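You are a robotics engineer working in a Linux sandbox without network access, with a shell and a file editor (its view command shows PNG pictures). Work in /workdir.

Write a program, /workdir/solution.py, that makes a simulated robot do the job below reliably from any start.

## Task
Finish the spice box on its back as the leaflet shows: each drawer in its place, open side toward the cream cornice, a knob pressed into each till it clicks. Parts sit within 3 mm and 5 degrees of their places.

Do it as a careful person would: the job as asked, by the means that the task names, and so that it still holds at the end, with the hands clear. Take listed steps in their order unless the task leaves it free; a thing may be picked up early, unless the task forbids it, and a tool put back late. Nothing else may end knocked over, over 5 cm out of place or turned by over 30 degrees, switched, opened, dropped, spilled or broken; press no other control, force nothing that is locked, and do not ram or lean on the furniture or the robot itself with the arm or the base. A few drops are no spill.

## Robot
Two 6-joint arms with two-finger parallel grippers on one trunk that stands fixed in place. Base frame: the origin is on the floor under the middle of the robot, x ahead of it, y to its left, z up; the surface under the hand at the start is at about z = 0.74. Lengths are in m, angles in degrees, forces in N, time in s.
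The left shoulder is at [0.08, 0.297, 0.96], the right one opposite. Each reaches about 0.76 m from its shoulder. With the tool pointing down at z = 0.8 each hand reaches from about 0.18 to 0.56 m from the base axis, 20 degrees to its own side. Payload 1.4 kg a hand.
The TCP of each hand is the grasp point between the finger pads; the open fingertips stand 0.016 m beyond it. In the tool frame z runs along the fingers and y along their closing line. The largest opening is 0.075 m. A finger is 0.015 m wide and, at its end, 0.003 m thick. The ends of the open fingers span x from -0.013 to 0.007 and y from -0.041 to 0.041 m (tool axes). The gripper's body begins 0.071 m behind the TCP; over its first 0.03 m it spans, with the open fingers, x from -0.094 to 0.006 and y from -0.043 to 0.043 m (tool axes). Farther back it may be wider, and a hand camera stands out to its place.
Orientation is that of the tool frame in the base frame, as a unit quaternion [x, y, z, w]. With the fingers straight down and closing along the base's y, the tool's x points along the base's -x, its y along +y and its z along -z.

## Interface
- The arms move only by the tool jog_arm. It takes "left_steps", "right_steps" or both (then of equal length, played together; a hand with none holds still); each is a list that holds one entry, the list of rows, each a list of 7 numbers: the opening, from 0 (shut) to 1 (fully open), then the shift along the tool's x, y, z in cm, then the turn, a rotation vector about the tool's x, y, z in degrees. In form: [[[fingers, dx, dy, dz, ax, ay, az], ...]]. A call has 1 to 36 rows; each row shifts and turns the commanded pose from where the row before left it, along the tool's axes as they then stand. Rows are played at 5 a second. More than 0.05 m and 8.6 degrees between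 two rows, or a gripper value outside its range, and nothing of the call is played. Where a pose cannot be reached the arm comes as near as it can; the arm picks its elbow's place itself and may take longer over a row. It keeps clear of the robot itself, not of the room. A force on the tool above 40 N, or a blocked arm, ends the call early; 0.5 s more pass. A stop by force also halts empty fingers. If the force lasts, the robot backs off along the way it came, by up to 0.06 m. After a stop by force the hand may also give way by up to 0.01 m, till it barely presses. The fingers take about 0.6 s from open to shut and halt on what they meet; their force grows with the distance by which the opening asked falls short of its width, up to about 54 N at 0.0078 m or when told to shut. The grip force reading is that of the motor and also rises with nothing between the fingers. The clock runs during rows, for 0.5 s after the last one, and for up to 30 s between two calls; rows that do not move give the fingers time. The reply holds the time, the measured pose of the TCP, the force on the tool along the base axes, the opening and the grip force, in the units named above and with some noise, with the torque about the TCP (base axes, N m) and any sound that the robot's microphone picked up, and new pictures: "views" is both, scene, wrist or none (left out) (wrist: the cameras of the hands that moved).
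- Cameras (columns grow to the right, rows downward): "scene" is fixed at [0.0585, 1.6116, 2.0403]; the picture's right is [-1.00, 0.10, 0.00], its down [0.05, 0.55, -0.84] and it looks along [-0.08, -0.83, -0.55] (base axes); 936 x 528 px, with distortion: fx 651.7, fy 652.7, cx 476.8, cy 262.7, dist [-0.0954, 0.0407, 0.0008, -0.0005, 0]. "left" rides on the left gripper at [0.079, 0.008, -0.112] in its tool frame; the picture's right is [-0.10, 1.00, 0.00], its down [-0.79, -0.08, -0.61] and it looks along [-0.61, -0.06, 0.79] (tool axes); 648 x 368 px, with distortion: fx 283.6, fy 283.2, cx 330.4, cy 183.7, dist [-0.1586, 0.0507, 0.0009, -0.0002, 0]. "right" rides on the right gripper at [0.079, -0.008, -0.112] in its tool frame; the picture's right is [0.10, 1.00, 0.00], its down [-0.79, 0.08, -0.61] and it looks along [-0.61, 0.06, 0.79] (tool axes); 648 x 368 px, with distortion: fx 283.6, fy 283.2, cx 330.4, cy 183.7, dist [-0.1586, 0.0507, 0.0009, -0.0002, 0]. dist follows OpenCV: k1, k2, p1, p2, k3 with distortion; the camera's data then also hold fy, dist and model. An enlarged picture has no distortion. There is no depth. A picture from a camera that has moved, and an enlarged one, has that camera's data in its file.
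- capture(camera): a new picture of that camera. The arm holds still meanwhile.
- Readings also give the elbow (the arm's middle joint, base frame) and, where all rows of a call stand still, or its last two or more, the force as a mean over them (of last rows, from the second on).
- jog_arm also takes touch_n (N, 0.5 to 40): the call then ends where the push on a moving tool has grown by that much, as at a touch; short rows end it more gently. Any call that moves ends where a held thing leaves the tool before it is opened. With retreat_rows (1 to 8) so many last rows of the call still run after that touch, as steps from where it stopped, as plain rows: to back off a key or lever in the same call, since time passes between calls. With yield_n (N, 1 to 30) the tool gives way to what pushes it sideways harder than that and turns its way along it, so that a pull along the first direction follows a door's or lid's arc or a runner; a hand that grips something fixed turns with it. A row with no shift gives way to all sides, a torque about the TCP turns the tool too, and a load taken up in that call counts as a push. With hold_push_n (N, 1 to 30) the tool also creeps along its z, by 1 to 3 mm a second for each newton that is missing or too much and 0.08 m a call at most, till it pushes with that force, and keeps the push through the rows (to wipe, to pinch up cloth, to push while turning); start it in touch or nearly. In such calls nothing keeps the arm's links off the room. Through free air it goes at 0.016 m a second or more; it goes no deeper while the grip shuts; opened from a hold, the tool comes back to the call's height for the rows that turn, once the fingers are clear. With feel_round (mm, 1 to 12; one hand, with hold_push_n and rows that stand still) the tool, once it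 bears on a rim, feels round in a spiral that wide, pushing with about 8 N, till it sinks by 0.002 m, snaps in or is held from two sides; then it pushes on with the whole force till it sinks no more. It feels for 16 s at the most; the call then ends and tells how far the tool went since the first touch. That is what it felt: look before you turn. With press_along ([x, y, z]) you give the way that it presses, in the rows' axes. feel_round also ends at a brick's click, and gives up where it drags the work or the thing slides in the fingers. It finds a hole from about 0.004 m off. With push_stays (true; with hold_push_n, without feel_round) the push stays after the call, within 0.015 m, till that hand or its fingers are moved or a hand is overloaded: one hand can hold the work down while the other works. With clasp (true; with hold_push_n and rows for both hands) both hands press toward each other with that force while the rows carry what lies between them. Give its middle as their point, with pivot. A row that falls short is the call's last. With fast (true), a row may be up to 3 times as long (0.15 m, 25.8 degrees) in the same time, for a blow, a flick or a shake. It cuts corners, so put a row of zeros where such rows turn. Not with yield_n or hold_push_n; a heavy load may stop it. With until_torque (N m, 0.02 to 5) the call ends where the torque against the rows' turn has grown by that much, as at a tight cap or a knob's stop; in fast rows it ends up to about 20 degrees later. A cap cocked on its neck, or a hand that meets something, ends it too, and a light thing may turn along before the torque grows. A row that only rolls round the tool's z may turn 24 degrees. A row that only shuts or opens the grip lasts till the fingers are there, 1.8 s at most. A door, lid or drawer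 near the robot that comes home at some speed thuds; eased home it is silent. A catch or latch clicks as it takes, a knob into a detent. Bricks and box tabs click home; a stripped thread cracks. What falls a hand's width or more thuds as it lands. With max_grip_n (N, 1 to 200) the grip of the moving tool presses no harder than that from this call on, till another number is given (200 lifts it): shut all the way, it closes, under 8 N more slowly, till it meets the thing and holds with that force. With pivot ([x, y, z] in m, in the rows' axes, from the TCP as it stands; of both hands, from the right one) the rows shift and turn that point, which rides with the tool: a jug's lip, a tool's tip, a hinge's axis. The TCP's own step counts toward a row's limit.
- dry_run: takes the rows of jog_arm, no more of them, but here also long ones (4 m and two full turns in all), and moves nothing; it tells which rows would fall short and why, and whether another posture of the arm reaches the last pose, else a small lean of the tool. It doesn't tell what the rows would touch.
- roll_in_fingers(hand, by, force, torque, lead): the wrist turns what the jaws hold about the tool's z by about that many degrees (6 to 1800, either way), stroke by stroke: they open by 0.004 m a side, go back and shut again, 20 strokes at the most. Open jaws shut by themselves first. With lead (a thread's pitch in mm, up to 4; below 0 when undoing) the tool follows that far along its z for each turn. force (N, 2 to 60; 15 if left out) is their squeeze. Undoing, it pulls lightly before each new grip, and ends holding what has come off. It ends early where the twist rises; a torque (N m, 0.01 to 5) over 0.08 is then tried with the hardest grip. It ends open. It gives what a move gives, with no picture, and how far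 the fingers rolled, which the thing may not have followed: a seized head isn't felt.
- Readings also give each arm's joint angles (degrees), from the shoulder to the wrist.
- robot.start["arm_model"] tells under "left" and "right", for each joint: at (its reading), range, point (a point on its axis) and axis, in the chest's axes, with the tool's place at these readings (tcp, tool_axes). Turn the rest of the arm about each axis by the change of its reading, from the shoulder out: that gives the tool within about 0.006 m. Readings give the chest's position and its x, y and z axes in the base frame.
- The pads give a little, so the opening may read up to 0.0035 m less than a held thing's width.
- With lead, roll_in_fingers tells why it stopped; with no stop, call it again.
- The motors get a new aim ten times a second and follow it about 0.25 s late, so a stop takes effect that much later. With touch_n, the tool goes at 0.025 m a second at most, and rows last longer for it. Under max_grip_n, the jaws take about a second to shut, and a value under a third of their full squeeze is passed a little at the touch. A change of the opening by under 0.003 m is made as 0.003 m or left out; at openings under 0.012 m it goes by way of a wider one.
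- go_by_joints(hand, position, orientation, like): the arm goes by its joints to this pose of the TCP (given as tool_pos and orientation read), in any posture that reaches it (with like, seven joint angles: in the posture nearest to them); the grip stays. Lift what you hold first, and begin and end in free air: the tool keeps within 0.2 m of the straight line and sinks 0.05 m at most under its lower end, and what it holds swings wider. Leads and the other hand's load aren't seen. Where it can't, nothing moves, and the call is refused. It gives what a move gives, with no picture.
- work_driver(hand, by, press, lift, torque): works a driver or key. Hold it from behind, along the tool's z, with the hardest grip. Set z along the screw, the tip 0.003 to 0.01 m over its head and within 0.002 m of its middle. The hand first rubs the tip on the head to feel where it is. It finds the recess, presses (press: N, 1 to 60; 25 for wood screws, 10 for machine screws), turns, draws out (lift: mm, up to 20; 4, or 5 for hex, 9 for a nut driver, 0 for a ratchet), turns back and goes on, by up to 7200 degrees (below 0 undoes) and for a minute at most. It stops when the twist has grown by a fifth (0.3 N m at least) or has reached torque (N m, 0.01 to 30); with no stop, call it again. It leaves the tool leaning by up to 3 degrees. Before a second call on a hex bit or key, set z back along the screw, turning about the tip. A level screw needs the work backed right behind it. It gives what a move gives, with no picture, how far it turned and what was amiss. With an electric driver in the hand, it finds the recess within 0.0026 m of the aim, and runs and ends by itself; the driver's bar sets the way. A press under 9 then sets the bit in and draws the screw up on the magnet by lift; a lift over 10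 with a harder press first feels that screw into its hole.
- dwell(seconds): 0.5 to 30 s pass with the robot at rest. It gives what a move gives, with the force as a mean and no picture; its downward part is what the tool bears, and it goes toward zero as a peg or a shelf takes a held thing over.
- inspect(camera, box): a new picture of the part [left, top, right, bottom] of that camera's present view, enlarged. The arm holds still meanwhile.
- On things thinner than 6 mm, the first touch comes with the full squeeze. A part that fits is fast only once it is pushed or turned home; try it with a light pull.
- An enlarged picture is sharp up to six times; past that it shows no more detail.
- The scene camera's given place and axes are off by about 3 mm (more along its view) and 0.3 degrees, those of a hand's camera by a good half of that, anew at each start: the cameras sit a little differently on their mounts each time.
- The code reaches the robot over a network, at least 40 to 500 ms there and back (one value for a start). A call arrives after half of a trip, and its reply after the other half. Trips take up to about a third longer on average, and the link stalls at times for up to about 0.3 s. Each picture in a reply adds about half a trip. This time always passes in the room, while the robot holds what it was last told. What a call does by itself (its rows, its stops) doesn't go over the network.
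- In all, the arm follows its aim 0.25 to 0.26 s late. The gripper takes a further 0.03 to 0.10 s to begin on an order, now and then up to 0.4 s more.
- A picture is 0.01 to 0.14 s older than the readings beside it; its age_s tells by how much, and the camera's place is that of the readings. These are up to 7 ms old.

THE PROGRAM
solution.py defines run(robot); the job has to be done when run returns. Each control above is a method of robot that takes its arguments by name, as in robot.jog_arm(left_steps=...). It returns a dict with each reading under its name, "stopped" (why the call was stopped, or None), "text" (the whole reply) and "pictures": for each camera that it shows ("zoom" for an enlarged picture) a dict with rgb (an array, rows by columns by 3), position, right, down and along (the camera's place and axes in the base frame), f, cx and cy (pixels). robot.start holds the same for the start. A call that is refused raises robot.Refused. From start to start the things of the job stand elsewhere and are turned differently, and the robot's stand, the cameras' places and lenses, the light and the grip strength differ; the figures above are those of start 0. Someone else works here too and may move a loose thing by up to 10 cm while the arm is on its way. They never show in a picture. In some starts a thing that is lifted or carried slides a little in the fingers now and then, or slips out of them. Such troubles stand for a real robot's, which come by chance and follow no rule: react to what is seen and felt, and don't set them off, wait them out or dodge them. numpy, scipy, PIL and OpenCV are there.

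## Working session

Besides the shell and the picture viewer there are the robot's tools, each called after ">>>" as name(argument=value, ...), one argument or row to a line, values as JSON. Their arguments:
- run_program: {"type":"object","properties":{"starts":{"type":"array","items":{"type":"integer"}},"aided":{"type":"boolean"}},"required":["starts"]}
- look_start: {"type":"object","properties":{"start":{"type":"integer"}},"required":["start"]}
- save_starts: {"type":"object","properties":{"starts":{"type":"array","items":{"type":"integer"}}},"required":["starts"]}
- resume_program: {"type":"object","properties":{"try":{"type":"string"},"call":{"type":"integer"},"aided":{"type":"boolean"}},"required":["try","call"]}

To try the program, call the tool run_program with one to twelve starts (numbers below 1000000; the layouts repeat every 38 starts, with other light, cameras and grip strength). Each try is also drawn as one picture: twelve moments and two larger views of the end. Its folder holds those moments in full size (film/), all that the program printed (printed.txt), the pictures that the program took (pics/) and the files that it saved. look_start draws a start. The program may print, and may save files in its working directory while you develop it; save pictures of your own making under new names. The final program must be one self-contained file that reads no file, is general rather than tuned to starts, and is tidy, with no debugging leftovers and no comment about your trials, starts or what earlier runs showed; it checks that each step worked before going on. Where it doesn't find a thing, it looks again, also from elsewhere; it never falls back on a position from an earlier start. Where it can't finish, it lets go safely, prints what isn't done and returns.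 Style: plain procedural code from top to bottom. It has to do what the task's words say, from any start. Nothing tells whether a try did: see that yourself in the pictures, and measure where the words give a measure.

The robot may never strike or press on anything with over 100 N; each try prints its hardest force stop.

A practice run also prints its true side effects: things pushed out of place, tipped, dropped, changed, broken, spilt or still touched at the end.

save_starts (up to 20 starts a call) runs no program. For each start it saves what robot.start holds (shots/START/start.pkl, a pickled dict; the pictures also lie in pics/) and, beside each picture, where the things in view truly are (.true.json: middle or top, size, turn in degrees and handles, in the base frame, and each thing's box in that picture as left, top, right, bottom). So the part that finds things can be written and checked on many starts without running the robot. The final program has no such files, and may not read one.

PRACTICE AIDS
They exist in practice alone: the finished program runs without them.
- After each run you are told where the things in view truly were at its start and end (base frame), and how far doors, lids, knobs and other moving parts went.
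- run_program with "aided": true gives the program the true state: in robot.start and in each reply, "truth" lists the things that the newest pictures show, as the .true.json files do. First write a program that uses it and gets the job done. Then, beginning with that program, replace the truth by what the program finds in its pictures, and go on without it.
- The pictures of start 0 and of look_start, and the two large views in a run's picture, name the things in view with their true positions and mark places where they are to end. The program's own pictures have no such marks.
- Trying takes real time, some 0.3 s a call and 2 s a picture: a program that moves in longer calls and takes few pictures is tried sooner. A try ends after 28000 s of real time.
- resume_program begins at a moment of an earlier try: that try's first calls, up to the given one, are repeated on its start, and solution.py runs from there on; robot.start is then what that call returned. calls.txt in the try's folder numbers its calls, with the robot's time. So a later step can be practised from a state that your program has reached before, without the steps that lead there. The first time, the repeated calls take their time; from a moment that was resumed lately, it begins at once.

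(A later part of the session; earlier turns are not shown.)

```bash
cd /workdir/src; sed -n 1,380p p5_work.py
```

```text
# ---------------------------------------------------------------- looking for things

def table_points(centre=None, radius=1.0):
    """Points over the table and the box at which a loose thing may lie."""
    points = lattice((*AREA[0] + 0.02, BOARD + 0.01), (*AREA[1] - 0.03, BOARD + 0.01), 0.02)
    points = points[(abs(points[:, 0] - 0.01) > 0.1) | (abs(points[:, 1]) > 0.135)]
    points = np.vstack([points, lattice((-0.05, -0.1, 0.01), (0.05, 0.1, 0.01), 0.02)])
    return points if centre is None else points[length(points[:, :2] - centre[:2]) < radius]


def look_over(job, points):
    """Fresh pictures of some points, from both arms as need be."""
    job.shots, wanted = [], np.full(len(points), 2)
    arms = sorted(job.arms, key=lambda arm: length(points.mean(0) - arm.root[:3, 3]))
    for arm in arms:
        mine = (arm is arms[1]) | (length(points - arm.root[:3, 3]) < length(points - arms[1].root[:3, 3]) + 0.1)
        if (wanted[mine] > 0).mean() > 0.05 if mine.any() else False:
            use(job, arm)
            wanted[mine] = survey(job, arm, points[mine], wanted[mine])
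    return job.shots


def lose(job, thing):
    log("  LOST", thing.name)  #dbg
    if thing.pose is not None:
        thing.last_seen, thing.pose = middle(thing), None
    map_room(job)


def bounds(points, margin):
    return corners(grown(np.array([points.min(0), points.max(0)]), margin))


def surroundings(thing, margin):
    return bounds(carried(thing.pose, np.vstack(thing.shape.solids)), margin)


def fit_near(shape, frame, shot, resting=True):
    """The better of a shape's fits in one picture: from a pose, and from where the edges draw that pose."""
    key = keyed(frame[:3, 3], [shot])[0] if shape is KNOB and resting else shot
    matches = []
    for start in (frame, slid(shape, frame, key, 9 * MM, resting)):
        eye = carried(inverse(start), shot.pose[:3, 3])
        if shape is KNOB:
            end_on = not resting and unit(eye)[2] > 0.7
            matches.append(fit_knob(start, [shot], [key], 0.03 if end_on else 6, (3, 3, 1.5) if resting else 2))
        elif resting:
            start = fit(shape.front, start, [shot], loose_in(start, (0.02, 0.02, 5), (4, 4, 0.3)), (12, 8, 6)).pose
            matches.append(fit(shape.outline, start, [shot], loose(1.5, 2), (5, 4, 3, 2, 2)))
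        else:
            seat, give = inverse(shot.tool) @ start, 1 if len(shape.outline(eye)) > len(shape.front(eye)) else 0.05
            start = fit(shape.outline, start, [shot], loose_in(seat, (0.1, 5 * give, 0.1), (4, 1, 4)), (12, 8, 6)).pose
            matches.append(fit(shape.outline, start, [shot], loose(1.5 * give, 2), (5, 4, 3, 2, 2)))
    return matches[int(worth(matches[1]) > 1.1 * worth(matches[0]))]


def see_again(job, arm, thing, margin=10 * MM):
    """Measure a loose thing in an enlarged picture. Gives the picture, or None if the thing is not there."""
    shot = photograph(job, arm, surroundings(thing, margin))
    eye = shot.pose[:3, 3]
    for other in job.drawers:
        if other.pose is not None and not other.done and length(middle(other) - eye) < length(middle(thing) - eye):
            paint(shot.free, shot, carried(other.pose, other.shape.solids[0]), 0)
    match = fit_near(thing.shape, thing.pose, shot)
    if thing.shape is KNOB and match.share < 0.7:
        match = max(match, knob_at(job, thing.pose[:3, 3], [shot], margin + 6 * MM), key=lambda match: match.share)
    log("  see", thing.name, f"zoom {shot.zoom:.1f} hits {match.hits} share {match.share:.2f}", untwist(inverse(thing.pose) @ match.pose) / np.r_[[DEG] * 3, [MM] * 3], match.pose[:3, 3] / MM)  #dbg
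    if match.share < (0.58 if thing.shape is KNOB else 0.45) or match.hits < 25:
        lose(job, thing)
        return None
    thing.pose = (laid_flat(match, shot) if thing.shape is KNOB else match).pose
    if thing.shape is KNOB: log("   lean", np.arccos(match.pose[2, 2]) // DEG, np.arccos(thing.pose[2, 2]) // DEG)  #dbg
    return shot


def face(job, thing, arms):
    """Bring the camera of one of some arms to where it shows a thing whole. Tells whether one can."""
    points, options = surroundings(thing, 3 * MM), []
    points = points[points[:, 2] > middle(thing)[2]]
    for arm in arms:
        postures = viewpoints(job, arm, middle(thing), 0.16, 0.34)
        eyes = camera_at(arm, postures)[:, None, :3, 3]
        shown = (sighted_from(arm, postures, points) & unblocked(job, points, eyes, thing)).mean(1)
        gain = 3 * shown + unit(eyes[:, 0] - middle(thing))[:, 2] - 2 * length(eyes[:, 0] - middle(thing))
        options += [(gain.max() + 0.4 * (arm is job.active), arm, postures[gain.argmax()])] if len(gain) else []
    if options:
        _, arm, posture = max(options, key=lambda option: option[0])
        use(job, arm)
        travel(job, arm, posture)
    return bool(options)


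def look_closer(job, thing, margin):
    """Measure a loose thing from a place that shows it whole. Tells whether it is there."""
    if not face(job, thing, job.arms):
        lose(job, thing)
        return False
    return see_again(job, job.active, thing, margin) is not None


def follow_hunches(job, knob):
    """Look closer at the places where a lost knob may lie, till one of them shows it."""
    for _ in range(5):
        if knob.pose is not None or not job.hunches or overdue(job):
            break
        knob.pose = job.hunches.pop(0)
        map_room(job)
        if not (is_new(job, knob.pose, knob) and look_closer(job, knob, 14 * MM) and is_new(job, knob.pose, knob)):
            knob.pose = None


def search(job, thing):
    """Look for a lost thing around where it was, then all over the table. Tells whether it is found."""
    near = np.zeros((0, 3)) if thing.last_seen is None else table_points(thing.last_seen, 0.15)
    job.knobs.sort(key=lambda knob: knob is not thing)
    for points in (near, table_points()):
        if len(points) and thing.pose is None and not overdue(job):
            job.surveyed = False
            map_room(job)
            shots = look_over(job, points)
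            job.surveyed = True
            map_room(job)
            if shots:
                (find_knobs if thing.shape is KNOB else find_drawers)(job, shots)
        if thing.shape is KNOB:
            follow_hunches(job, thing)
    thing.last_seen = None
    map_room(job)
    return thing.pose is not None


def study_sides(job, drawer):
    """Look at a drawer from more sides till it is plain which one is open."""
    for _ in range(5):
        if side_known(drawer):
            return True
        grids, options = side_points(drawer)[:, ::12, ::9].reshape(len(drawer.votes), -1, 3), []
        normals = (drawer.pose @ drawer.shape.sides)[:, :3, 0]
        for arm in job.arms:
            postures = viewpoints(job, arm, middle(drawer), 0.15, 0.33, 20 * MM)
            cameras = camera_at(arm, postures)
            eyes, gain = cameras[:, None, :3, 3], 0
            for grid, normal, vote in zip(grids, normals, drawer.votes):
                shown = in_view(arm.lens, pixels(arm.lens, carried(inverse(cameras), grid)))
                facing = np.clip(unit(eyes[:, 0] - grid.mean(0)) @ normal / 0.55, 0, 1)
                gain = gain + (shown & unblocked(job, grid, eyes, drawer)).all(1) * facing ** 2 * min(np.exp(vote), 1)
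            gain = gain * job.random.uniform(0.85, 1, len(gain)) * (1 if arm is job.active else 0.7)
            options += [(gain.max(), arm, postures[gain.argmax()])] if len(gain) else []
        if not options:
            break
        _, arm, posture = max(options, key=lambda option: option[0])
        use(job, arm)
        travel(job, arm, posture)
        shot = see_again(job, arm, drawer)
        if shot is None:
            return False
        judge_sides(job, drawer, [shot])
        log("  sides", drawer.name, drawer.votes)  #dbg
    return drawer.votes[0] - drawer.votes[1:].max() > 0.5


# ---------------------------------------------------------------- taking and setting down

def over(job, arm, tool, least, room=12 * MM):
    """A posture above a pose, high enough for the hand and its load to travel to."""
    tips, rest = moving_parts(arm)
    joints, slack = joints_for(arm, raised(arm, tool, least + np.arange(0, 90, 8) * MM, tips))
    joints = joints[:max(np.cumprod(slack > 0.5 * DEG).sum(), 1)]
    return joints[np.minimum(free_room(job, arm, joints, np.vstack([tips, rest])), room).argmax()]


def glide(job, arm, goal, pace=0.25, push=None):
    """Move the tool along a straight line."""
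    start = tool_now(arm)
    motion = untwist(inverse(start) @ goal)
    shares = np.linspace(0, 1, int(length(motion[3:]) / (20 * MM)) + 2)[1:]
    return follow(job, arm, joints_for(arm, start @ twist(shares[:, None] * motion))[0], pace, push)


def rise(job, arm, least):
    """Lift the hand into free air, out from beneath the beam first."""
    start = tool_now(arm)
    above, top = raised(arm, start, 22 * MM, moving_parts(arm)[0]), tool_at(arm, over(job, arm, start, least))
    if length((above - start)[:2, 3]) > 2 * MM:
        glide(job, arm, above)
    glide(job, arm, top)


def set_fingers(job, arm, opening):
    play(job, arm, arm.joints, grip=opening / FULL_OPENING, still=3)


def gripping(arm, grasp):
    return -5 * MM < arm.opening - grasp.width < (3 * MM if grasp.square else 13 * MM)


def take(job, arm, thing, grasp):
    """Pick a thing up. Gives the hold: the thing, the grasp and the thing's seat in the tool's frame; or None."""
    arm.grip, planned = 1.0, thing.pose
    posture = over(job, arm, planned @ grasp.pose, 35 * MM)
    hidden = in_the_open(arm, carried(planned, thing.shape.skin), camera_at(arm, posture)[:3, 3]).mean() < 0.7
    for aside in (hidden, True)[:1 + (thing.shape is KNOB)]:
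        thing.pose = planned
        map_room(job)
        if not (aside and face(job, thing, [arm])):
            travel(job, arm, posture)
        if see_again(job, arm, thing) is not None:
            break
    else:
        return None
    if thing.shape is KNOB:
        thing.pose = spun_like(thing.pose, planned)
    change = untwist(inverse(planned) @ thing.pose)
    if length(change[3:]) > 5 * MM or length(change[:3]) > 8 * DEG:
        return None
    tool = thing.pose @ grasp.pose
    set_fingers(job, arm, grasp.opening)
    if aside:
        travel(job, arm, over(job, arm, tool, 35 * MM))
    above = raised(arm, tool, 22 * MM, hand_points(grasp.opening)[0])
    arrived = (glide(job, arm, above) and settle(job, arm, above, PAD, 2 * MM, 2 * DEG, tries=4) < 4
               and glide(job, arm, shift(MM * UP) @ tool, 0.15)
               and settle(job, arm, tool, PAD, MM, 1.5 * DEG, tries=6) < 3)
    if arrived:
        set_fingers(job, arm, 0)
    log("  take", arrived, arm.opening / MM, untwist(inverse(tool) @ tool_now(arm)) / np.r_[[DEG] * 3, [MM] * 3])  #dbg
    if not arrived or not gripping(arm, grasp):
        thing.failed.append((arm, tool))
        set_fingers(job, arm, grasp.opening)
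        rise(job, arm, 35 * MM)
        return None
    seat = inverse(tool_now(arm)) @ thing.pose
    if grasp.square or thing.shape is not KNOB:
        seat = twist(untwist(seat @ grasp.pose) * (0, 1, 0, 1, 0, 1)) @ inverse(grasp.pose)
    arm.halted, arm.load, thing.pose = middle(thing), carried(seat, thing.shape.skin), None
    map_room(job)
    rise(job, arm, 35 * MM)
    return SimpleNamespace(thing=thing, grasp=grasp, seat=seat)


def spun_like(frame, other):
    """A knob's frame, spun about its axis to agree with another frame."""
    relative = inverse(frame) @ other
    return frame @ turn("z", np.arctan2(relative[1, 0] - relative[0, 1], relative[0, 0] + relative[1, 1]))


def let_go(job, arm, opening):
    set_fingers(job, arm, opening)
    arm.load = np.zeros((0, 3))


def see_held(job, arm, hold, also=()):
    """Measure anew how a thing sits in the fingers. Gives the picture, or None where that does not tell."""
    shape = hold.thing.shape
    points = carried(tool_now(arm) @ hold.seat, np.vstack(shape.solids))
    shot = photograph(job, arm, np.vstack([bounds(points, 6 * MM), *also]))
    matches = []
    for pivot in (0, 8, -8, 18, -18, 32, -32):
        start = shot.tool @ shift(PAD) @ turn("y", pivot * DEG) @ shift(-PAD) @ hold.seat
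        match = fit_near(shape, start, shot, False)
        askew = untwist(inverse(shot.tool) @ match.pose @ inverse(hold.seat))
        oddness = 2 * length(askew[[0, 2]]) * (shape is not KNOB) + 0.4 * abs(askew[1])
        matches.append((worth(match) * (1 - oddness), match))
        if pivot == 0 and match.share > 0.68 and abs(askew[1]) < 4 * DEG:
            break
    _, match = max(matches, key=lambda match: match[0])
    log("  held", hold.thing.name, f"zoom {shot.zoom:.1f} hits {match.hits} share {match.share:.2f} of {len(matches)}", untwist(inverse(shot.tool @ hold.seat) @ match.pose) / np.r_[[DEG] * 3, [MM] * 3])  #dbg
    if match.share < 0.45 or match.hits < 20:
        return None
    seat = inverse(shot.tool) @ match.pose
    hold.seat = spun_like(seat, hold.seat) if shape is KNOB else seat
    arm.load = carried(hold.seat, shape.skin)
    return shot


def set_down(job, arm, hold, target):
    """Stand or lay a held thing on the board. Where it meets something on the way, that spot is shunned."""
    thing, grasp = hold.thing, hold.grasp
    travel(job, arm, over(job, arm, target @ inverse(hold.seat), 25 * MM))
    if gripping(arm, grasp) and (grasp.square or thing.shape is not KNOB):
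        see_held(job, arm, hold)
    if not gripping(arm, grasp):
        return False
    tool, centre = target @ inverse(hold.seat), hold.seat[:3, 3]
    tool = shift((BOARD - carried(tool, arm.load)[:, 2].min()) * UP) @ tool
    glide(job, arm, shift(5 * MM * UP) @ tool)
    for tries in (0, 3):
        settle(job, arm, shift(4 * MM * UP) @ tool, centre, 2.5 * MM, 1.5 * DEG, tries=tries)
        if carried(tool_now(arm), centre)[2] - carried(tool, centre)[2] > (13 - tries) * MM:
            job.hunches.insert(0, lying_knob(job, carried(target, thing.shape.middle), 0))
            return False
    dip(job, arm, centre, carried(tool, centre)[2] - MM)
    if not gripping(arm, grasp):
        return False
    place = carried(tool_now(arm) @ hold.seat, thing.shape.middle) - carried(target, thing.shape.middle)
    thing.pose = shift(place * (1, 1, 0)) @ target
    let_go(job, arm, grasp.opening)
    map_room(job)
    rise(job, arm, 35 * MM)
    set_fingers(job, arm, FULL_OPENING)
    see_again(job, arm, thing, 20 * MM)
    return True


def put_away(job, arm, hold):
    """Empty the hand after a mishap: set down what it still holds, or note where it lost it."""
    for _ in range(3):
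        rise(job, arm, 25 * MM)
        places, costs = resting_places(job, hold.thing.shape, tool_now(arm) @ hold.seat)
        if arm.opening < 4 * MM or len(places) == 0:
            break
        hold.grasp = SimpleNamespace(**{**vars(hold.grasp), "width": arm.opening})
        tools = places @ inverse(hold.seat)
        costs += np.minimum(strain(job, arm, tools, hold.grasp.opening, 40 * MM),
                            10 - 10 * np.minimum(joints_for(arm, tools)[1], 0.1))
        if set_down(job, arm, hold, places[costs.argmin()]):
            return
    let_go(job, arm, FULL_OPENING)
    hold.thing.last_seen = arm.halted
    rise(job, arm, 70 * MM)


def nudge(job, thing):
    """Push a thing that no grasp can take. Tells whether a way to do so was found."""
    push = plan_nudge(job, thing)
    if push is None:
        return False
    arm, (start, end) = push
    log("NUDGE", thing.name, arm.name, carried(start, FINGERTIP) / MM, carried(end, FINGERTIP) / MM, start[:3, 2])  #dbg
    use(job, arm)
    set_fingers(job, arm, 0)
    travel(job, arm, over(job, arm, start, 25 * MM))
    glide(job, arm, shift(2 * MM * UP) @ start)
    if settle(job, arm, start, FINGERTIP, 2 * MM, 3 * DEG, tries=4) < 2:
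        glide(job, arm, end, 0.15)
        thing.pose = shift(0.8 * (end - start)[:3, 3]) @ thing.pose
    rise(job, arm, 35 * MM)
    set_fingers(job, arm, FULL_OPENING)
    map_room(job)
    look_closer(job, thing, 25 * MM)
    return True


def shoulder_step(arm, joints, tip, height):
    """The posture in which the shoulder alone has brought a point of the tool to a height."""
    step = np.eye(6)[1]
    now, then = carried(tool_at(arm, np.array([joints, joints + step * DEG])), tip)[:, 2]
    return joints + step * DEG * (height - now) / (then - now)


def dip(job, arm, tip, height):
    """Lower a point of the tool by the shoulder alone, whose arc no other joint's sticking can bend."""
    aim = arm.aim.copy()
    aim[1] = shoulder_step(arm, arm.joints, tip, height)[1] + trail(arm, arm.joints, 1)[1]
    return play(job, arm, aim, pace=0.08)


def poise(job, arm, entry, tip, gap, within, lean, tries):
    """Settle a little above a pose, on the shoulder's arc through it."""
    above = tool_at(arm, shoulder_step(arm, joints_for(arm, entry)[0], tip, carried(entry, tip)[2] + gap))
    miss, askew = carried(above, tip) - carried(tool_now(arm), tip), untwist(inverse(above) @ tool_now(arm))[:3]
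    if length(miss) > 7 * MM or miss[2] > 0.75 * gap or length(askew) > 2 * lean:
        glide(job, arm, shift(2 * MM * UP) @ above)
    return settle(job, arm, entry, tip, within, lean, gap, tries)


# ---------------------------------------------------------------- the drawers

def hide_load(shot):
    for offset in np.eye(3)[:len(shot.arm.load)] * 2 * MM:
        paint(shot.free, shot, carried(shot.tool, np.vstack([shot.arm.load + offset, shot.arm.load - offset])), 0)
    return shot


def box_seen(job, arm):
    """Look at the box past the hand's load. Gives the shift from true places to those that the arm goes by, or None."""
    shot = hide_load(photograph(job, arm))
    if not anchor(job, shot, BOX, 70):
```

```bash
cd /workdir/src; sed -n 380,720p p5_work.py
```

```text
    if not anchor(job, shot, BOX, 70):
        return None
    return camera_at(arm, shot.joints, shot.way) @ shot.seat @ inverse(shot.pose)


def follow_box(job, arm):
    """Look at the whole box, to find it again if it has been moved."""
    marks = lattice((-0.14, -0.2, 0), (0.14, 0.2, 0), 0.04)
    postures = viewpoints(job, arm, np.zeros(3), 0.27, 0.38)
    if len(postures) == 0:
        return
    merit = sighted_from(arm, postures, marks, 0.5).mean(1) - 0.1 * abs(postures - arm.joints).max(1)
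    travel(job, arm, postures[merit.argmax()])
    shot = hide_load(photograph(job, arm))
    believed = shot.pose
    if find_box(shot, BOX, turn("z", np.arange(-30, 31, 6) * DEG) @ believed) is not None:
        change = twist(untwist(shot.pose @ inverse(believed)) * (0, 0, 1, 1, 1, 0))
        if length(carried(change, marks) - marks).max() > 5 * MM:
            move_box(job, change)


def hover(job, arm, tool, least):
    """Go above a pose at the box and look at it. Gives the shift from true places to those that the arm goes by."""
    for again in (False, True):
        if again:
            follow_box(job, arm)
        travel(job, arm, over(job, arm, tool, least, 6 * MM))
        drift = box_seen(job, arm)
        if drift is not None:
            return drift
    return np.eye(4)


def leaning(toe, way, aside, height, tilt):
    """A drawer's pose over its cell, leaning toward a lower corner that stands aside; in mm and degrees."""
    lean = twist(np.r_[np.cross(UP, way) * tilt * DEG, 0, 0, 0])
    return shift(toe * (1, 1, 0) + (aside * way + height * UP) * MM) @ lean @ shift(-toe)


def lower_drawer(job, arm, hold, cell, toe, way, end):
    """Push a dipped corner into the cell's, right the drawer and lower it while it follows. Gives its depth."""
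    tip = carried(hold.seat, toe)
    push = bearing(arm, tip, 1.7 * way - UP)
    if carried(tool_now(arm), tip)[2] < cell[2, 3] - 2.5 * MM and play(job, arm, arm.aim + push, pace=0.1, still=2):
        for height in (-8, -18, -34, end):
            goal = cell @ leaning(toe, way, 0, height, 0)
            glide(job, arm, goal @ inverse(hold.seat), 0.12, push=push * (height > -20))
            miss = inverse(goal) @ tool_now(arm) @ hold.seat
            log("  lowered", way, height, untwist(miss)[:3] / DEG, (carried(miss, toe) - toe) / MM, arm.force)  #dbg
            if (length(carried(miss, toe) - toe) > 11 * MM or length(untwist(miss)[:3]) > 6 * DEG
                    or not gripping(arm, hold.grasp)):
                break
    feet = np.c_[corners(hold.thing.shape.block[:, :2]), np.full(4, DRAWER_FOOT[2])]
    return -carried(inverse(cell) @ tool_now(arm) @ hold.seat, feet)[:, 2].max()


def insert_drawer(job, arm, hold, target):
    """Dip one corner of a held drawer into its cell, lower the drawer and let it go."""
    drawer, grasp, tried = hold.thing, hold.grasp, np.zeros(4)
    ways = np.array([(1, 1, 0), (1, -1, 0), (-1, 1, 0), (-1, -1, 0)])
    toes = drawer.shape.block[1] * ways + DRAWER_FOOT
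    for _ in range(4):
        drift = hover(job, arm, shift(-DRAWER_FOOT) @ cell_pose(drawer) @ inverse(hold.seat), 14 * MM)
        if not gripping(arm, grasp):
            return False
        see_held(job, arm, hold)
        cell, hand = drift @ cell_pose(drawer), inverse(hold.seat)
        entries = cell @ np.array([leaning(toe, way, -3, 0, 6) for toe, way in zip(toes, ways)]) @ hand
        costs = strain(job, arm, entries, grasp.opening, 8 * MM) + tried + job.random.uniform(0, 0.1, 4)
        if np.isinf(costs.min()) or not -22 * MM < carried(hand, PAD)[2] < 2 * MM:
            log("  no entry", costs, carried(hand, PAD) / MM)  #dbg
            return False
        best = costs.argmin()
        tip = carried(hold.seat, toes[best])
        tried[best] += 0.5
        glide(job, arm, shift(10 * MM * UP) @ entries[best])
        poise(job, arm, entries[best], tip, 6 * MM, 1.6 * MM, 1.2 * DEG, 4)
        if not gripping(arm, grasp):
            return False
        dip(job, arm, tip, cell[2, 3] - 7 * MM)
        log("  dipped", (carried(tool_now(arm), tip) - cell[:3, 3] - toes[best] * (1, 1, 0)) / MM)  #dbg
        end = max(target[2, 3], 3 * MM - carried(hand, FINGERTIP)[2]) + DRAWER_FOOT[2]
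        depth = lower_drawer(job, arm, hold, cell, toes[best], ways[best], end / MM)
        if not gripping(arm, grasp):
            return False
        if depth > 9 * MM:
            let_go(job, arm, min(grasp.width + 8 * MM, FULL_OPENING))
            drawer.pose, drawer.last_seen = cell_pose(drawer), cell[:3, 3]
            map_room(job)
            rise(job, arm, 35 * MM)
            return True
        play(job, arm, arm.joints)
        glide(job, arm, shift(86 * MM * UP) @ cell @ hand)
    return False


def press(job, thing, top, forces):
    """Press on a point of a thing with shut fingers, harder and harder till it snaps. Tells whether a hand can."""
    tools = shift(top) @ pointing(*lattice((0, 0), (345, 32), 8).T) @ shift(-FINGERTIP)
    map_room(job, without=thing)
    costs = [strain(job, arm, shift(3 * MM * UP) @ tools, 0, 15 * MM) + 0.7 * length(tools[:, :2, 2])
             + 0.3 * (arm is not job.active) for arm in job.arms]
    map_room(job)
    choice, best = np.unravel_index(np.argmin(costs), np.shape(costs))
    arm, tool = job.arms[choice], tools[best]
    snaps = arm.snaps
    if np.isfinite(np.min(costs)):
        use(job, arm)
        set_fingers(job, arm, 0)
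        tool = hover(job, arm, tool, 15 * MM) @ tool
        poise(job, arm, tool, FINGERTIP, 7 * MM, 1.3 * MM, 3 * DEG, 4)
        dip(job, arm, FINGERTIP, carried(tool, FINGERTIP)[2] - 2 * MM)
        touch = arm.aim
        for force in forces:
            pushing = touch + bearing(arm, FINGERTIP, -force * UP)
            if arm.snaps > snaps or not play(job, arm, pushing, pace=0.12, still=3):
                break
            log("  press", force, (carried(tool_now(arm), FINGERTIP) - carried(tool, FINGERTIP)) / MM, arm.force)  #dbg
        play(job, arm, touch, pace=0.25)
        rise(job, arm, 30 * MM)
    return bool(np.isfinite(np.min(costs)))


def front_in_cell(job, arm, drawer):
    """How far a drawer's front stands out of its cell; None where the pictures from here do not show it there."""
    drift = box_seen(job, arm)
    if drift is None:
        return None
    cell, plate = drift @ cell_pose(drawer), drawer.shape.plate
    shot = photograph(job, arm, carried(cell, corners(plate * (1.2, 1.2, -3))))
    outline = np.vstack([dotted(rectangle(*plate, 0), 3 * MM), HOLE])
    matches = [fit(lambda eye: outline, shift(height * MM * UP) @ cell, [shot], loose(0.5, (0.5, 0.5, 2)), (4, 3, 2))
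               for height in range(0, 61, 3)]
    match = max(matches, key=lambda match: match.hits - 300 * match.pose[2, 3])
    points = lattice(*plate * (0.8, 0.8, 0), 6 * MM)
    points = carried(match.pose, points[length(points) > 8 * MM])
    shades = np.log(sample(shot.tone, project(shot, points)).mean(-1) + 0.01)[visible(shot, points)]
    unlike = length(plate_tint(drawer.shape, match.pose, [shot]) - TINTS[drawer.name])
    log("  in cell", f"share {match.share:.2f} {match.hits} even {shades.std():.2f} unlike {unlike:.2f}", (inverse(cell) @ match.pose)[:3, 3] / MM)  #dbg
    plain = match.share > 0.45 and len(shades) > 20 and unlike + 2 * shades.std() < 0.48
    return (inverse(cell) @ match.pose)[2, 3] if plain else None


def height_in_cell(job, drawer):
    """Look for a drawer in its cell: from here, from a better place, and once the box is found anew."""
    arm, front = job.active, carried(cell_pose(drawer), corners(drawer.shape.plate * (1, 1, 0)))
    set_fingers(job, arm, FULL_OPENING)
    drawer.pose = shift(30 * MM * UP) @ cell_pose(drawer)
    map_room(job)
    for look in range(0 if sighted_from(arm, arm.joints[None], front).all() else 1, 3):
        if look == 2:
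            follow_box(job, job.active)
        if look == 0 or face(job, drawer, job.arms):
            height = front_in_cell(job, job.active, drawer)
            if height is not None:
                return height
    return None


def seat_drawer(job, drawer):
    """See that a drawer has slid home, and push it there if it sticks."""
    for presses in range(4):
        height = height_in_cell(job, drawer)
        if height is None:
            break
        home = height < (4.5 if presses else 2) * MM
        drawer.pose = shift(height * (not home) * UP) @ cell_pose(drawer)
        map_room(job)
        if home:
            return True
        press(job, drawer, drawer.pose[:3, 3] - (12 * MM, 0, 0), (5, 9))
    drawer.pose = None
    map_room(job)
    return False


# ---------------------------------------------------------------- the knobs

def see_hole(shot, hole, shape):
    """A drawer's hole, moved across the view to where a picture shows its front beside the held knob."""
    dots = np.vstack([dotted(rectangle(*grown(shape.plate, 0.2 * MM), -0.3 * MM), 2 * MM),
                      circle(-0.4 * MM * UP, 4.2 * MM, 24)])
    ray, stiffness = unit(hole[:3, 3] - shot.pose[:3, 3]), loose((0.05, 0.05, 0.5), 1.5)
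    stiffness[3:, 3:] += np.outer(ray, ray) / (0.1 * MM) ** 2
    match = fit(lambda eye: dots, hole, [hide_load(shot)], stiffness, (9, 6, 4, 3, 2))
    move = (match.pose - hole)[:3, 3]
    log("  hole", f"{match.share:.2f} {match.hits}", move / MM)  #dbg
    plain = shot.pose[2, 3] > 25 * MM and match.hits > 14 and match.share > 0.45 and length(move) < 3.5 * MM
    return shift(move * plain) @ hole


def insert_knob(job, arm, hold, target):
    """Set a held knob's peg into a drawer's hole and let it go. The pictures tell least along the view."""
    grasp, mouth = hold.grasp, shift(-PEG_END - KNOB_SEAT * UP - target[:3, 3] * (1, 1, 0)) @ target
    hole = centre = shift(target[:3, 3] * (1, 1, 0))
    low = 48 * MM - (mouth @ inverse(hold.seat) @ arm.mount)[2, 3]
    for along, across in ((0, 0), (1.8, 0), (-1.8, 0), (0, 0), (3.4, 0.8), (-3.4, -0.8), (0, 1.6), (0, -1.6)):
        if across == 0 == along:
            hole = hover(job, arm, centre @ mouth @ inverse(hold.seat), max(low, 10 * MM)) @ centre
        for _ in range(2):
            if not gripping(arm, grasp):
                return False
            shot = see_held(job, arm, hold, [carried(hole, HOLE[:, :3] * 2)])
            hole = hole if shot is None else see_hole(shot, hole, NARROW if target[0, 3] > 0 else WIDE)
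            sideways = unit(tool_now(arm)[:3, 1] * (1, 1, 0))
            aim = hole[:3, 3] + (along * np.cross(UP, sideways) + across * sideways) * MM
            entry, tip = shift(aim) @ mouth @ inverse(hold.seat), carried(hold.seat, PEG_END)
            if np.isinf(strain(job, arm, entry[None], 27 * MM, 6 * MM)[0]):
                log("  no entry")  #dbg
                return False
            poise(job, arm, entry, tip, 4 * MM, 0.7 * MM, 2 * DEG, 4)
        dip(job, arm, tip, hole[2, 3] - 9 * MM)
        play(job, arm, arm.aim + bearing(arm, tip, -2.5 * UP), pace=0.15, still=2)
        depth = hole[2, 3] - carried(tool_now(arm), tip)[2]
        log("  peg", (along, across), (carried(tool_now(arm), tip) - hole[:3, 3]) / MM, arm.force)  #dbg
        play(job, arm, arm.joints, pace=0.25)
        if depth > 5.5 * MM and gripping(arm, grasp):
            let_go(job, arm, min(grasp.opening, 31 * MM))
            hold.thing.pose = target
            map_room(job)
            rise(job, arm, 25 * MM)
            return True
        glide(job, arm, shift(9 * MM * UP) @ entry)
    return False


def drawer_under(job, knob):
    """The drawer in whose hole a knob stands, if any."""
    for drawer in job.drawers:
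        if drawer.done and drawer.knob is None and knob.pose[2, 2] > 0.87:
            miss = knob.pose[:3, 3] - drawer.pose[:3, 3]
            if length(miss[:2]) < 10 * MM and miss[2] < KNOB_SEAT + 10 * MM:
                return drawer
    return None


def stands_in(job, knob, drawer):
    """Whether a knob is seen in a drawer's hole: from here, from a better place, or once the box is found anew."""
    arm, seat = job.active, shift(KNOB_SEAT * UP) @ drawer.pose
    set_fingers(job, arm, FULL_OPENING)
    for look in range(0 if sighted_from(arm, arm.joints[None], seat[None, :3, 3]).all() else 1, 3):
        if look == 2:
            follow_box(job, job.active)
        knob.pose = seat
        seen = look_closer(job, knob, 10 * MM) if look else see_again(job, arm, knob) is not None
        if seen and drawer_under(job, knob) is drawer:
            knob.pose = seat
            return True
    return False


def seat_knob(job, knob, drawer):
    """Press a knob that stands in its hole till it has snapped in, and see that it stays there."""
    for presses in range(4):
        if not stands_in(job, knob, drawer):
            break
        if sum(arm.snaps for arm in job.arms) > knob.snaps or presses == 3:
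            drawer.knob = knob
        if drawer.knob is knob or not press(job, knob, knob.pose[:3, 3] + 8 * MM * UP, (16, 22, 28)):
            break
    map_room(job)
    return drawer.knob is knob


# ---------------------------------------------------------------- the job

def bring_home(job, thing):
    """Bring one thing to its place, by as many moves as it takes."""
    is_knob = thing.shape is KNOB
    for _ in range(8):
        if overdue(job) or thing.pose is None and not search(job, thing):
            break
        thing.snaps = sum(arm.snaps for arm in job.arms)
        if is_knob and drawer_under(job, thing) is not None:
            if seat_knob(job, thing, drawer_under(job, thing)):
                return True
            continue
        if not is_knob and not study_sides(job, thing):
            continue
        move = plan_move(job, thing)
        if move is None and look_closer(job, thing, 14 * MM):
            move = plan_move(job, thing)
        if move is None:
            if thing.pose is None or nudge(job, thing):
                continue
            break
        arm, grasp = move.hold
        log("MOVE", thing.name, arm.name, f"cost {move.cost:.2f}", "to", move.drawer and move.drawer.name, thing.pose[:3, 3] / MM, move.target[:3, 3] / MM, "tilt", np.arccos(-0.9999 * (thing.pose @ grasp.pose)[2, 2]) // DEG, np.arccos(-0.9999 * (move.target @ grasp.pose)[2, 2]) // DEG, grasp.square, DBG.t)  #dbg
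        use(job, arm)
        hold = take(job, arm, thing, grasp)
        if hold is None:
            continue
        step = set_down if move.drawer is None else insert_knob if is_knob else insert_drawer
        if not step(job, arm, hold, move.target):
            put_away(job, arm, hold)
        elif step is insert_knob and seat_knob(job, thing, move.drawer):
            return True
        if step is insert_drawer and (thing.pose is None or over_block(middle(thing), CARCASS)):
            if seat_drawer(job, thing):
                return True
    return False


def get_ready(robot):
    """Find the box, learn both arms' errors and find the loose things. Gives None if the box is not seen."""
    def thing(name, shape):
        return SimpleNamespace(name=name, shape=shape, pose=None, last_seen=None, done=False, knob=None, failed=[])

    job = SimpleNamespace(robot=robot, arms=[new_arm(name, robot.start) for name in SHOULDERS], shots=[],
                          drawers=[thing(name, NARROW if x > 0 else WIDE) for name, (x, _) in CELLS.items()],
                          knobs=[thing("knob", KNOB) for _ in CELLS], leaflet=shift((0.16, 0, TABLE)),
                          board=np.eye(4), surveyed=False, ready=False, hunches=[], random=np.random.default_rng(0))
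    for arm in job.arms:
        arm.lens = develop(arm, robot.start["pictures"][arm.name])
        regain_aim(job, arm)
    find_trunk(job)
    job.active, points = job.arms[1], table_points()
    wanted = np.full(len(points), 2)
    for arm, other in (job.arms, job.arms[::-1]):
        use(job, arm)
        if not meet_box(job, arm):
            return None
        if not other.sights:
            other.root = arm.root @ shift(other.shoulder - arm.shoulder)
        find_trunk(job)
        study_box(job, arm, 9)
        find_trunk(job)
        shots = [shot for shot in job.shots if shot.arm is arm]
        arm.board_tint = board_tint(shots)
        wanted -= sighted_from(arm, np.array([shot.joints for shot in shots]), points).sum(0)
        mine = (points[:, 1] * arm.shoulder[1] > 0) | bool(other.sights)
        wanted[mine] = survey(job, arm, points[mine], wanted[mine])
    find_trunk(job)
    find_leaflet(job, job.shots)
    find_drawers(job, job.shots)
    find_knobs(job, job.shots)
    job.surveyed = job.ready = True
    map_room(job)
    return job
```

```bash
cd /workdir/src; cat p2_vision.py
```

```text
# ---------------------------------------------------------------- pictures and edges

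def project(shot, points):
    """Pixels for points of the box's frame."""
    return pixels(shot, carried(inverse(shot.pose), points))


def pixels(lens, local):
    depth = np.maximum(local[..., 2], MM)
    x, y = local[..., 0] / depth, local[..., 1] / depth
    k1, k2, p1, p2 = lens.dist[:4]
    radius = np.minimum(x * x + y * y, 4)
    scale = 1 + k1 * radius + k2 * radius ** 2
    return np.stack([x * scale + 2 * p1 * x * y + p2 * (radius + 2 * x * x),
                     y * scale + p1 * (radius + 2 * y * y) + 2 * p2 * x * y], -1) * lens.focus + lens.centre


def sample(image, spots, smooth=True):
    if spots.size == 0:
        return np.zeros(spots.shape[:-1] + image.shape[2:], image.dtype)
    grid = np.clip(spots, -9, 4000).reshape(-1, spots.shape[-2], 2).astype(np.float32)
    values = cv2.remap(image, grid, None, cv2.INTER_LINEAR if smooth else cv2.INTER_NEAREST,
                       borderMode=cv2.BORDER_REPLICATE)
    return values.reshape(spots.shape[:-1] + image.shape[2:])


def in_view(shot, spots):
    return sample(shot.free, spots, False) > 0


def in_the_open(arm, points, eyes):
    """Which points neither the box nor the robot's beam hides from the eyes."""
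    back = inverse(arm.body)
    return ~(crossed(points, eyes, CARCASS - 4 * MM * UP) | crossed(points, eyes, CORNICE)
             | crossed(carried(back, points), carried(back, eyes), grown(BEAM, 12 * MM)))


def visible(shot, points):
    return in_view(shot, project(shot, points)) & in_the_open(shot.arm, points, shot.pose[:3, 3])


def develop(arm, picture):
    """A picture with its camera's true pose and a mask of where the hand does not cover it."""
    told = pose(Rotation.from_matrix(np.c_[picture["right"], picture["down"], picture["along"]]).as_matrix(),
                picture["position"] - arm.shoulder - arm.lens_bias)
    seat = inverse(forward(arm.joints) @ arm.mount) @ told
    shot = SimpleNamespace(arm=arm, joints=arm.joints, way=arm.way, seat=seat, rgb=picture["rgb"],
                           pose=camera_at(arm, arm.joints, arm.way) @ seat, zoom=picture["f"] / 284,
                           focus=np.array([picture["f"], picture.get("fy", picture["f"])]),
                           centre=np.array([picture["cx"], picture["cy"]]), dist=picture.get("dist", np.zeros(5)))
    shot.grain = max(1, shot.zoom / 2)
    shot.tone = cv2.GaussianBlur(np.sqrt(shot.rgb.astype(np.float32) / 255), (0, 0), 0.7 * shot.grain)
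    shot.tool = tool_now(arm)
    covered = np.zeros(shot.rgb.shape[:2], np.uint8)
    for part in hand_parts(arm.opening):
        cv2.fillConvexPoly(covered, cv2.convexHull(project(shot, carried(shot.tool, part)).astype(np.int32)), 1)
    shot.free = (cv2.distanceTransform(1 - covered, cv2.DIST_L2, 3) > 4 * shot.zoom).astype(np.uint8)
    cv2.rectangle(shot.free, (0, 0), (covered.shape[1] - 1, covered.shape[0] - 1), 0, 6)
    return shot


def photograph(job, arm, around=None):
    """A picture from a hand, whole or enlarged around some points."""
    if around is None:
        shot = develop(arm, job.robot.capture(camera=arm.name)["pictures"][arm.name])
    else:
        spots = pixels(arm.lens, carried(inverse(camera_at(arm, arm.joints, arm.way)), around))
        size = np.array(arm.lens.rgb.shape[1::-1])
        half = size / 2 * np.clip((np.ptp(spots, axis=0) / size).max(), 1 / 6, 0.7)
        centre = np.clip((spots.min(0) + spots.max(0)) / 2, half, size - half)
        box = np.r_[centre - half, centre + half].round().astype(int).tolist()
        shot = develop(arm, job.robot.inspect(camera=arm.name, box=box)["pictures"]["zoom"])
    keep(job, shot)  #dbg
    return shot


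def rectangle(low, high, z):
    ring = [(low[0], low[1], z), (high[0], low[1], z), (high[0], high[1], z), (low[0], high[1], z)]
    return [(ring[k], ring[(k + 1) % 4]) for k in range(4)]


def circle(centre, radius, count):
    """Points on a level circle, with their directions."""
    angles = np.arange(count) * 2 * np.pi / count
    outward = np.c_[np.cos(angles), np.sin(angles), 0 * angles]
    return np.c_[centre + radius * outward, np.cross(UP, outward)]


def dotted(lines, step):
    """Points along lines, with their directions."""
    dots = []
    for a, b in np.array(lines, float):
        count = max(3, int(length(b - a) / step))
        dots.append(np.c_[a + np.outer((np.arange(count) + 0.8) / (count + 0.6), b - a), [unit(b - a)] * count])
    return np.vstack(dots)


def face_lines():
    lines = rectangle(*CARCASS, 0)
    for x, y in CELLS.values():
        half = np.array([23.4, 23.3 if x > 0 else 32.5])
        lines += rectangle(((x, y) - half) * MM, ((x, y) + half) * MM, 0)
    return lines


def box_outline(with_board):
    """What gives the box's edges that an eye sees, with or without those of the board on which it lies."""
    sides = [((CARCASS[0, 0], y, 0), (CARCASS[0, 0], y, BOARD)) for y in CARCASS[:, 1]]
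    dots = [dotted(face_lines() + sides + rectangle(*CORNICE, CORNICE[1, 2])[1:2], 6 * MM),
            dotted(rectangle(*CARCASS, -75 * MM), 11 * MM)]
    if with_board:
        dots += [dotted(rectangle(*RACK, RACK[1, 2]) + rectangle(*PLANK, -75.6 * MM)
                        + rectangle((-0.09, -0.15), (0.1, 0.15), -75.6 * MM), 11 * MM)]
        dots += [circle((-0.145, 0.05 * k, RACK[1, 2]), 3.8 * MM, 8) for k in range(-3, 4)]
    dots = np.vstack(dots)
    return lambda eye: dots[~crossed(dots[:, :3], eye, CARCASS)]


BOX, BOX_AND_BOARD = box_outline(False), box_outline(True)


def edges_in(shot, frame, outline):
    """An outline's points that a picture shows: in their own frame, as pixels, and the pixels' normals."""
    dots = outline(carried(inverse(frame), shot.pose[:3, 3]))
    placed = carried(frame, np.array([dots[:, :3], dots[:, :3] + 0.1 * MM * dots[:, 3:]]))
    spots, ahead = project(shot, placed)
    shown = visible(shot, placed[0])
    return dots[shown, :3], spots[shown], unit(ahead - spots)[shown, ::-1] * (-1, 1)


def nearest_edges(shot, spots, normals, reach):
    """How far along each normal a picture's edge lies, in grains, and how strong it is."""
    offsets = np.arange(-reach - 1, reach + 1.01, 0.5)
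    across = spots[:, None] + offsets[:, None] * normals[:, None] * shot.grain
    along = (normals[:, ::-1] * (-1, 1))[:, None] * shot.grain
    profile = sum(sample(shot.tone, across + k * along) for k in (-1, 0, 1)) / 3
    slope = length(profile[:, 2:] - profile[:, :-2])
    before, peak, after = slope[:, :-2], slope[:, 1:-1], slope[:, 2:]
    merit = peak * (peak >= before) * (peak > after) * np.exp(-0.5 * (offsets[2:-2] / (0.8 * reach)) ** 2)
    best = np.arange(len(spots)), merit.argmax(1)
    bulge = np.minimum(before[best] - 2 * peak[best] + after[best], -1e-6)
    return offsets[2:-2][best[1]] + np.clip(0.25 * (before[best] - after[best]) / bulge, -0.3, 0.3), merit[best]


def fit(outline, frame, shots, stiffness, reaches):
    """Move a frame till its outline lies on the pictures' edges. Gives the frame, its firmness and the hits."""
    start, firmness, hits = frame, np.zeros((6, 6)), np.zeros(0, bool)
    for reach in reaches:
        slopes, gaps, found = [], [], []
        for shot in shots:
            points, spots, normals = edges_in(shot, frame, outline)
            if len(points):
                gap, merit = nearest_edges(shot, spots, normals, reach)
                nudged = project(shot, carried(frame, points + 1e-5 * np.eye(3)[:, None]))
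                push = ((nudged - spots) * normals).sum(-1).T / 1e-5 / shot.grain
                slopes, gaps, found = slopes + [np.c_[np.cross(points, push), push]], gaps + [gap], found + [merit]
        if not slopes:
            break
        slopes, gaps, found = np.vstack(slopes), np.concatenate(gaps), np.concatenate(found) > 0.01
        step, drift = np.zeros(6), untwist(inverse(start) @ frame)
        for scale in (0.6, 0.4, 0.25, 0.2, 0.2):
            pull = slopes.T * (found / (1 + ((gaps - slopes @ step) / (scale * reach)) ** 2))
            firmness = pull @ slopes
            step = np.linalg.solve(firmness + stiffness, pull @ gaps - stiffness @ drift)
        frame, hits = frame @ twist(step), found & (abs(gaps - slopes @ step) < 0.6)
    return SimpleNamespace(pose=frame, firmness=firmness, hits=hits.sum(), share=hits.sum() / max(len(hits), 1))


def best_slide(shot, frame, outline, reach):
    """The shift in pixels that lays an outline best on a picture's edges, and how well."""
    _, spots, normals = edges_in(shot, frame, outline)
    if len(spots) < 8:
        return np.zeros(2), 0
    spots, normals = spots[::len(spots) // 200 + 1], normals[::len(spots) // 200 + 1]
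    tone = cv2.GaussianBlur(shot.tone, (0, 0), shot.grain)
    slides = lattice((-reach, -reach), (reach, reach), 1.5) * shot.grain
    moved = spots + slides[:, None]
    change = length(sample(tone, moved + normals * shot.grain) - sample(tone, moved - normals * shot.grain))
    merit = (np.minimum(change, 0.08) * in_view(shot, moved)).mean(1)
    return slides[merit.argmax()], merit.max()


# ---------------------------------------------------------------- finding the box and learning the arms' errors

def learn(shot, firmness):
    """Let an arm learn its errors from a picture whose pose is known."""
    weight = np.linalg.inv(np.linalg.inv(firmness + np.eye(6)) + VIEW_SCATTER)
    shot.arm.sights.append((shot.joints, shot.way, shot.pose @ inverse(shot.seat), weight))
    calibrate(shot.arm)


def move_box(job, change):
    """Count all other places from where the box lies since it has been pushed."""
    log("  BOX MOVED", untwist(change) / np.r_[[DEG] * 3, [MM] * 3])  #dbg
    job.board, job.leaflet = change @ job.board, change @ job.leaflet
    job.hunches = [change @ hunch for hunch in job.hunches]
    for thing in job.drawers + job.knobs:
        if thing.pose is not None and not over_block(middle(thing), CARCASS):
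            thing.pose = change @ thing.pose
    for shot in job.shots:
        shot.pose = change @ shot.pose
    for arm in job.arms:
        arm.root, arm.body = change @ arm.root, change @ arm.body
        arm.sights = [(joints, way, change @ seen, weight) for joints, way, seen, weight in arm.sights]
    map_room(job)


def box_match(shot, outline, doubt):
    blur = 3 * np.sqrt(np.trace(doubt[3:, 3:])) / length(shot.pose[:3, 3]) * shot.focus[0] / shot.grain
    frame = np.eye(4)
    if blur > 5:
        slide = best_slide(shot, frame, outline, min(blur, 36))[0] / shot.focus[0]
        frame = shot.pose @ twist([-slide[1], slide[0], 0, 0, 0, 0]) @ inverse(shot.pose)
    return fit(outline, frame, [shot], np.linalg.inv(doubt) / 4, (5, 4, 3, 2, 2) if blur > 5 else (3, 2, 2))


def anchor(job, shot, outline, least):
    """Correct a picture's pose by the box's edges, where at least so many of their points are found."""
    doubt = camera_doubt(shot.arm, shot.joints, shot.way)
    match = box_match(shot, outline, doubt)
    if job.ready and match.share < 0.75:
        pushed = box_match(shot, outline, doubt + np.diag([0, 0, 2 * DEG, 3 * MM, 3 * MM, 0]) ** 2)
        match = pushed if pushed.hits > 1.1 * match.hits else match
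    log("  anchor", shot.arm.name, f"hits {match.hits} share {match.share:.2f}", untwist(match.pose) / np.r_[[DEG] * 3, [MM] * 3])  #dbg
    if match.hits < least or match.share < 0.5:
        return False
    camera, move = inverse(match.pose) @ shot.pose, untwist(inverse(match.pose)) * (0, 0, 1, 1, 1, 0)
    if job.ready and (length(move[3:]) > 2.5 * MM or abs(move[2]) > 1.5 * DEG):
        move_box(job, twist(move))
    shot.pose = camera
    learn(shot, match.firmness)
    return True


def find_box(shot, outline, cameras):
    """Search a picture for the box's face, from some guesses at its camera's turn. Gives the fit's firmness."""
    step = 2 * MM
    pattern = np.zeros((2, 71, 126), np.float32)
    for a, b in (np.array(face_lines())[..., :2] + (0.07, 0.125)) / step:
        cv2.line(pattern[int(a[1] == b[1])], a[::-1].round().astype(int), b[::-1].round().astype(int), 1)
    pattern = [cv2.GaussianBlur(lines, (0, 0), 1) for lines in pattern]
    plan = np.dstack([*np.meshgrid(np.arange(-0.26, 0.26, step), np.arange(-0.42, 0.42, step), indexing="ij"),
                      np.zeros((260, 420))])
    guesses = []
    for camera in cameras:
        shot.pose = camera
        spots = project(shot, plan)
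        view, shown = sample(shot.tone[..., 0].copy(), spots), in_view(shot, spots)
        merit = sum(cv2.matchTemplate(np.minimum(abs(np.gradient(view, axis=k)), 0.04) * shown, pattern[k],
                                      cv2.TM_CCOEFF) for k in (0, 1))
        row, column = np.unravel_index(merit.argmax(), merit.shape)
        guesses.append((merit.max(), shift(-plan[row + 35, column + 62]) @ shot.pose))
    matches = []
    for _, camera in sorted(guesses, key=lambda guess: -guess[0])[:6]:
        shot.pose = camera
        match = fit(outline, np.eye(4), [shot], np.eye(6) * 1e3, (5, 5, 4, 3, 2, 2))
        matches.append((match.hits, match.share, inverse(match.pose) @ camera, match.firmness))
    hits, share, shot.pose, firmness = max(matches, key=lambda match: match[0])
    log("  find_box", shot.arm.name, [(int(m[0]), round(float(m[1]), 2)) for m in matches])  #dbg
    return firmness if hits > (150 if outline is BOX else 230) and share > 0.6 else None


def find_trunk(job):
    """Place the robot's base where the arms' errors put it, and then where the pictures show its beam's front."""
    arms = [arm for arm in job.arms if arm.sights] or job.arms
    first, last = (arms[k].root @ twist(arms[k].errors[STAND]) @ shift(-arms[k].shoulder) for k in (0, -1))
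    body, slides = first @ twist(untwist(inverse(first) @ last) / 2), np.arange(-24, 25) * MM
    merit = 0.3 - abs(slides)
    for shot, z in itertools.product(job.shots, BEAM[:, 2]):
        edge = lattice((BEAM[1, 0], -0.42, z), (BEAM[1, 0], 0.42, z), 0.01)
        spots = project(shot, carried(body @ shift(np.outer(slides, (1, 0, 0))), edge))
        near = length(carried(body, edge) - shot.pose[:3, 3]) < 0.35
        if z == BEAM[1, 2] or carried(inverse(body), shot.pose[:3, 3])[0] > BEAM[1, 0] + 0.05:
            steps = np.gradient(sample(shot.tone, spots).mean(-1), axis=0)
            merit = merit + (np.minimum(abs(steps), 0.02) * (in_view(shot, spots).all(0) & near)).sum(1)
    log("  trunk", len(job.shots), slides[merit.argmax()] / MM, merit.max(), np.median(merit))  #dbg
    for arm in job.arms:
        arm.body = body @ shift((slides[merit.argmax()] * (merit.max() > 1.5 * np.median(merit)), 0, 0))
    map_room(job)


def viewpoints(job, arm, targets, near, far, clear=30 * MM, count=3000):
    """Postures from which the hand's camera sees one of some points over the fingers."""
    draw = job.random.uniform
    targets = np.reshape(targets, (-1, 3))
    targets = targets[job.random.integers(len(targets), size=count)]
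    outward = targets - arm.root[:3, 3]
    tools = (turn("z", np.arctan2(outward[:, 1], outward[:, 0]) + draw(-1.7, 1.7, count))
             @ turn("y", np.pi - draw(-0.5, 0.9, count)) @ turn("x", draw(-0.6, 0.6, count)))
    rays = unit(np.c_[draw(-0.3, 0.3, count), draw(-0.45, -0.25, count), np.ones(count)])
    sighted = carried(arm.mount, rays * draw(near, far, (count, 1)))
    tools[:, :3, 3] = targets - (tools[:, :3, :3] @ sighted[..., None])[..., 0]
    joints, room = joints_for(arm, tools)
    able = (room > 5 * DEG) & (abs(joints[:, 0]) < 80 * DEG) & (joints[:, 1] > -35 * DEG)
    joints = joints[able]
    return joints[free_room(job, arm, joints, np.vstack(hand_points(FULL_OPENING) + (arm.load,))) > clear][:400]


def sighted_from(arm, joints, points, far=0.42):
    """For each posture, which points its camera shows well."""
    cameras = camera_at(arm, joints)
    local, eyes = carried(inverse(cameras), points), cameras[:, None, :3, 3]
    return (in_view(arm.lens, pixels(arm.lens, local)) & (abs(local[..., 0]) < 0.85 * local[..., 2])
            & (length(local) < far) & (unit(eyes - points)[..., 2] > 0.5) & in_the_open(arm, points, eyes))


def meet_box(job, arm):
    """Look from several places till the box is found."""
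    side = np.sign(arm.shoulder[1])
    for x, y, z, heading, tilt in ((0.34, 0.14, 1.0, -35, 10), (0.4, 0.08, 1.0, -35, 15), (0.28, 0.1, 1.0, -40, 5),
                                   (0.36, 0.04, 1.0, -55, 15), (0.36, 0.25, 1.0, -50, 10), (0.3, 0.0, 1.0, -30, 5)):
        tool = shift(np.array([x, side * y, z]) - arm.shoulder) @ turn("z", side * heading * DEG)
        follow(job, arm, backward(tool @ turn("y", np.pi - tilt * DEG))[0], still=2)
        shot = photograph(job, arm)
        errors = np.array([(0, 0, 0, wrist, 0, roll) for wrist in np.arange(-7.5, 8, 3) for roll in (-3.5, 0, 3.5)])
        firmness = find_box(shot, BOX_AND_BOARD, camera_at(arm, shot.joints + errors * DEG) @ shot.seat)
        if firmness is not None:
            arm.root = shift((shot.pose - camera_at(arm, shot.joints))[:3, 3] * (1, 1, 0)) @ arm.root
            learn(shot, firmness)
            for _ in range(3):
                calibrate(arm)
            job.shots.append(shot)
            return True
    return False


def study_box(job, arm, count):
    """Look at the box from the postures about which the arm's errors are least known."""
    marks = lattice(*CARCASS * (1, 1, 0), 0.04)
    postures = viewpoints(job, arm, marks * 0.5, 0.19, 0.36, count=6000)
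    postures = postures[sighted_from(arm, postures, marks).mean(1) > 0.7]
    for _ in range(min(count, len(postures))):
        doubt = np.trace(camera_doubt(arm, postures)[:, 3:, 3:], axis1=1, axis2=2)
        best = (np.sqrt(doubt) * (1 - 0.05 * abs(postures - arm.joints).max(1))).argmax()
        travel(job, arm, postures[best])
        job.shots.append(photograph(job, arm))
        anchor(job, job.shots[-1], BOX_AND_BOARD, 110)
        postures = np.delete(postures, best, 0)


def survey(job, arm, points, wanted):
    """Take pictures till each point has been shown as often as wanted. Gives what is still wanted."""
    postures = viewpoints(job, arm, points[wanted > 0], 0.24, 0.36) if wanted.max() > 0 else []
    if len(postures) == 0:
        return wanted
    shown, chosen = sighted_from(arm, postures, points), []
    for _ in range(9):
        gain = shown @ np.maximum(wanted, 0) ** 2
        if gain.max() < 0.012 * len(points):
            break
        chosen.append(postures[gain.argmax()])
        wanted = wanted - shown[gain.argmax()]
        shown[abs(postures - chosen[-1]).max(1) < 15 * DEG] = False
    while chosen:
        travel(job, arm, chosen.pop(length(np.array(chosen) - arm.joints).argmin()))
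        job.shots.append(photograph(job, arm))
        anchor(job, job.shots[-1], BOX if job.ready else BOX_AND_BOARD, 110)
    return wanted
```

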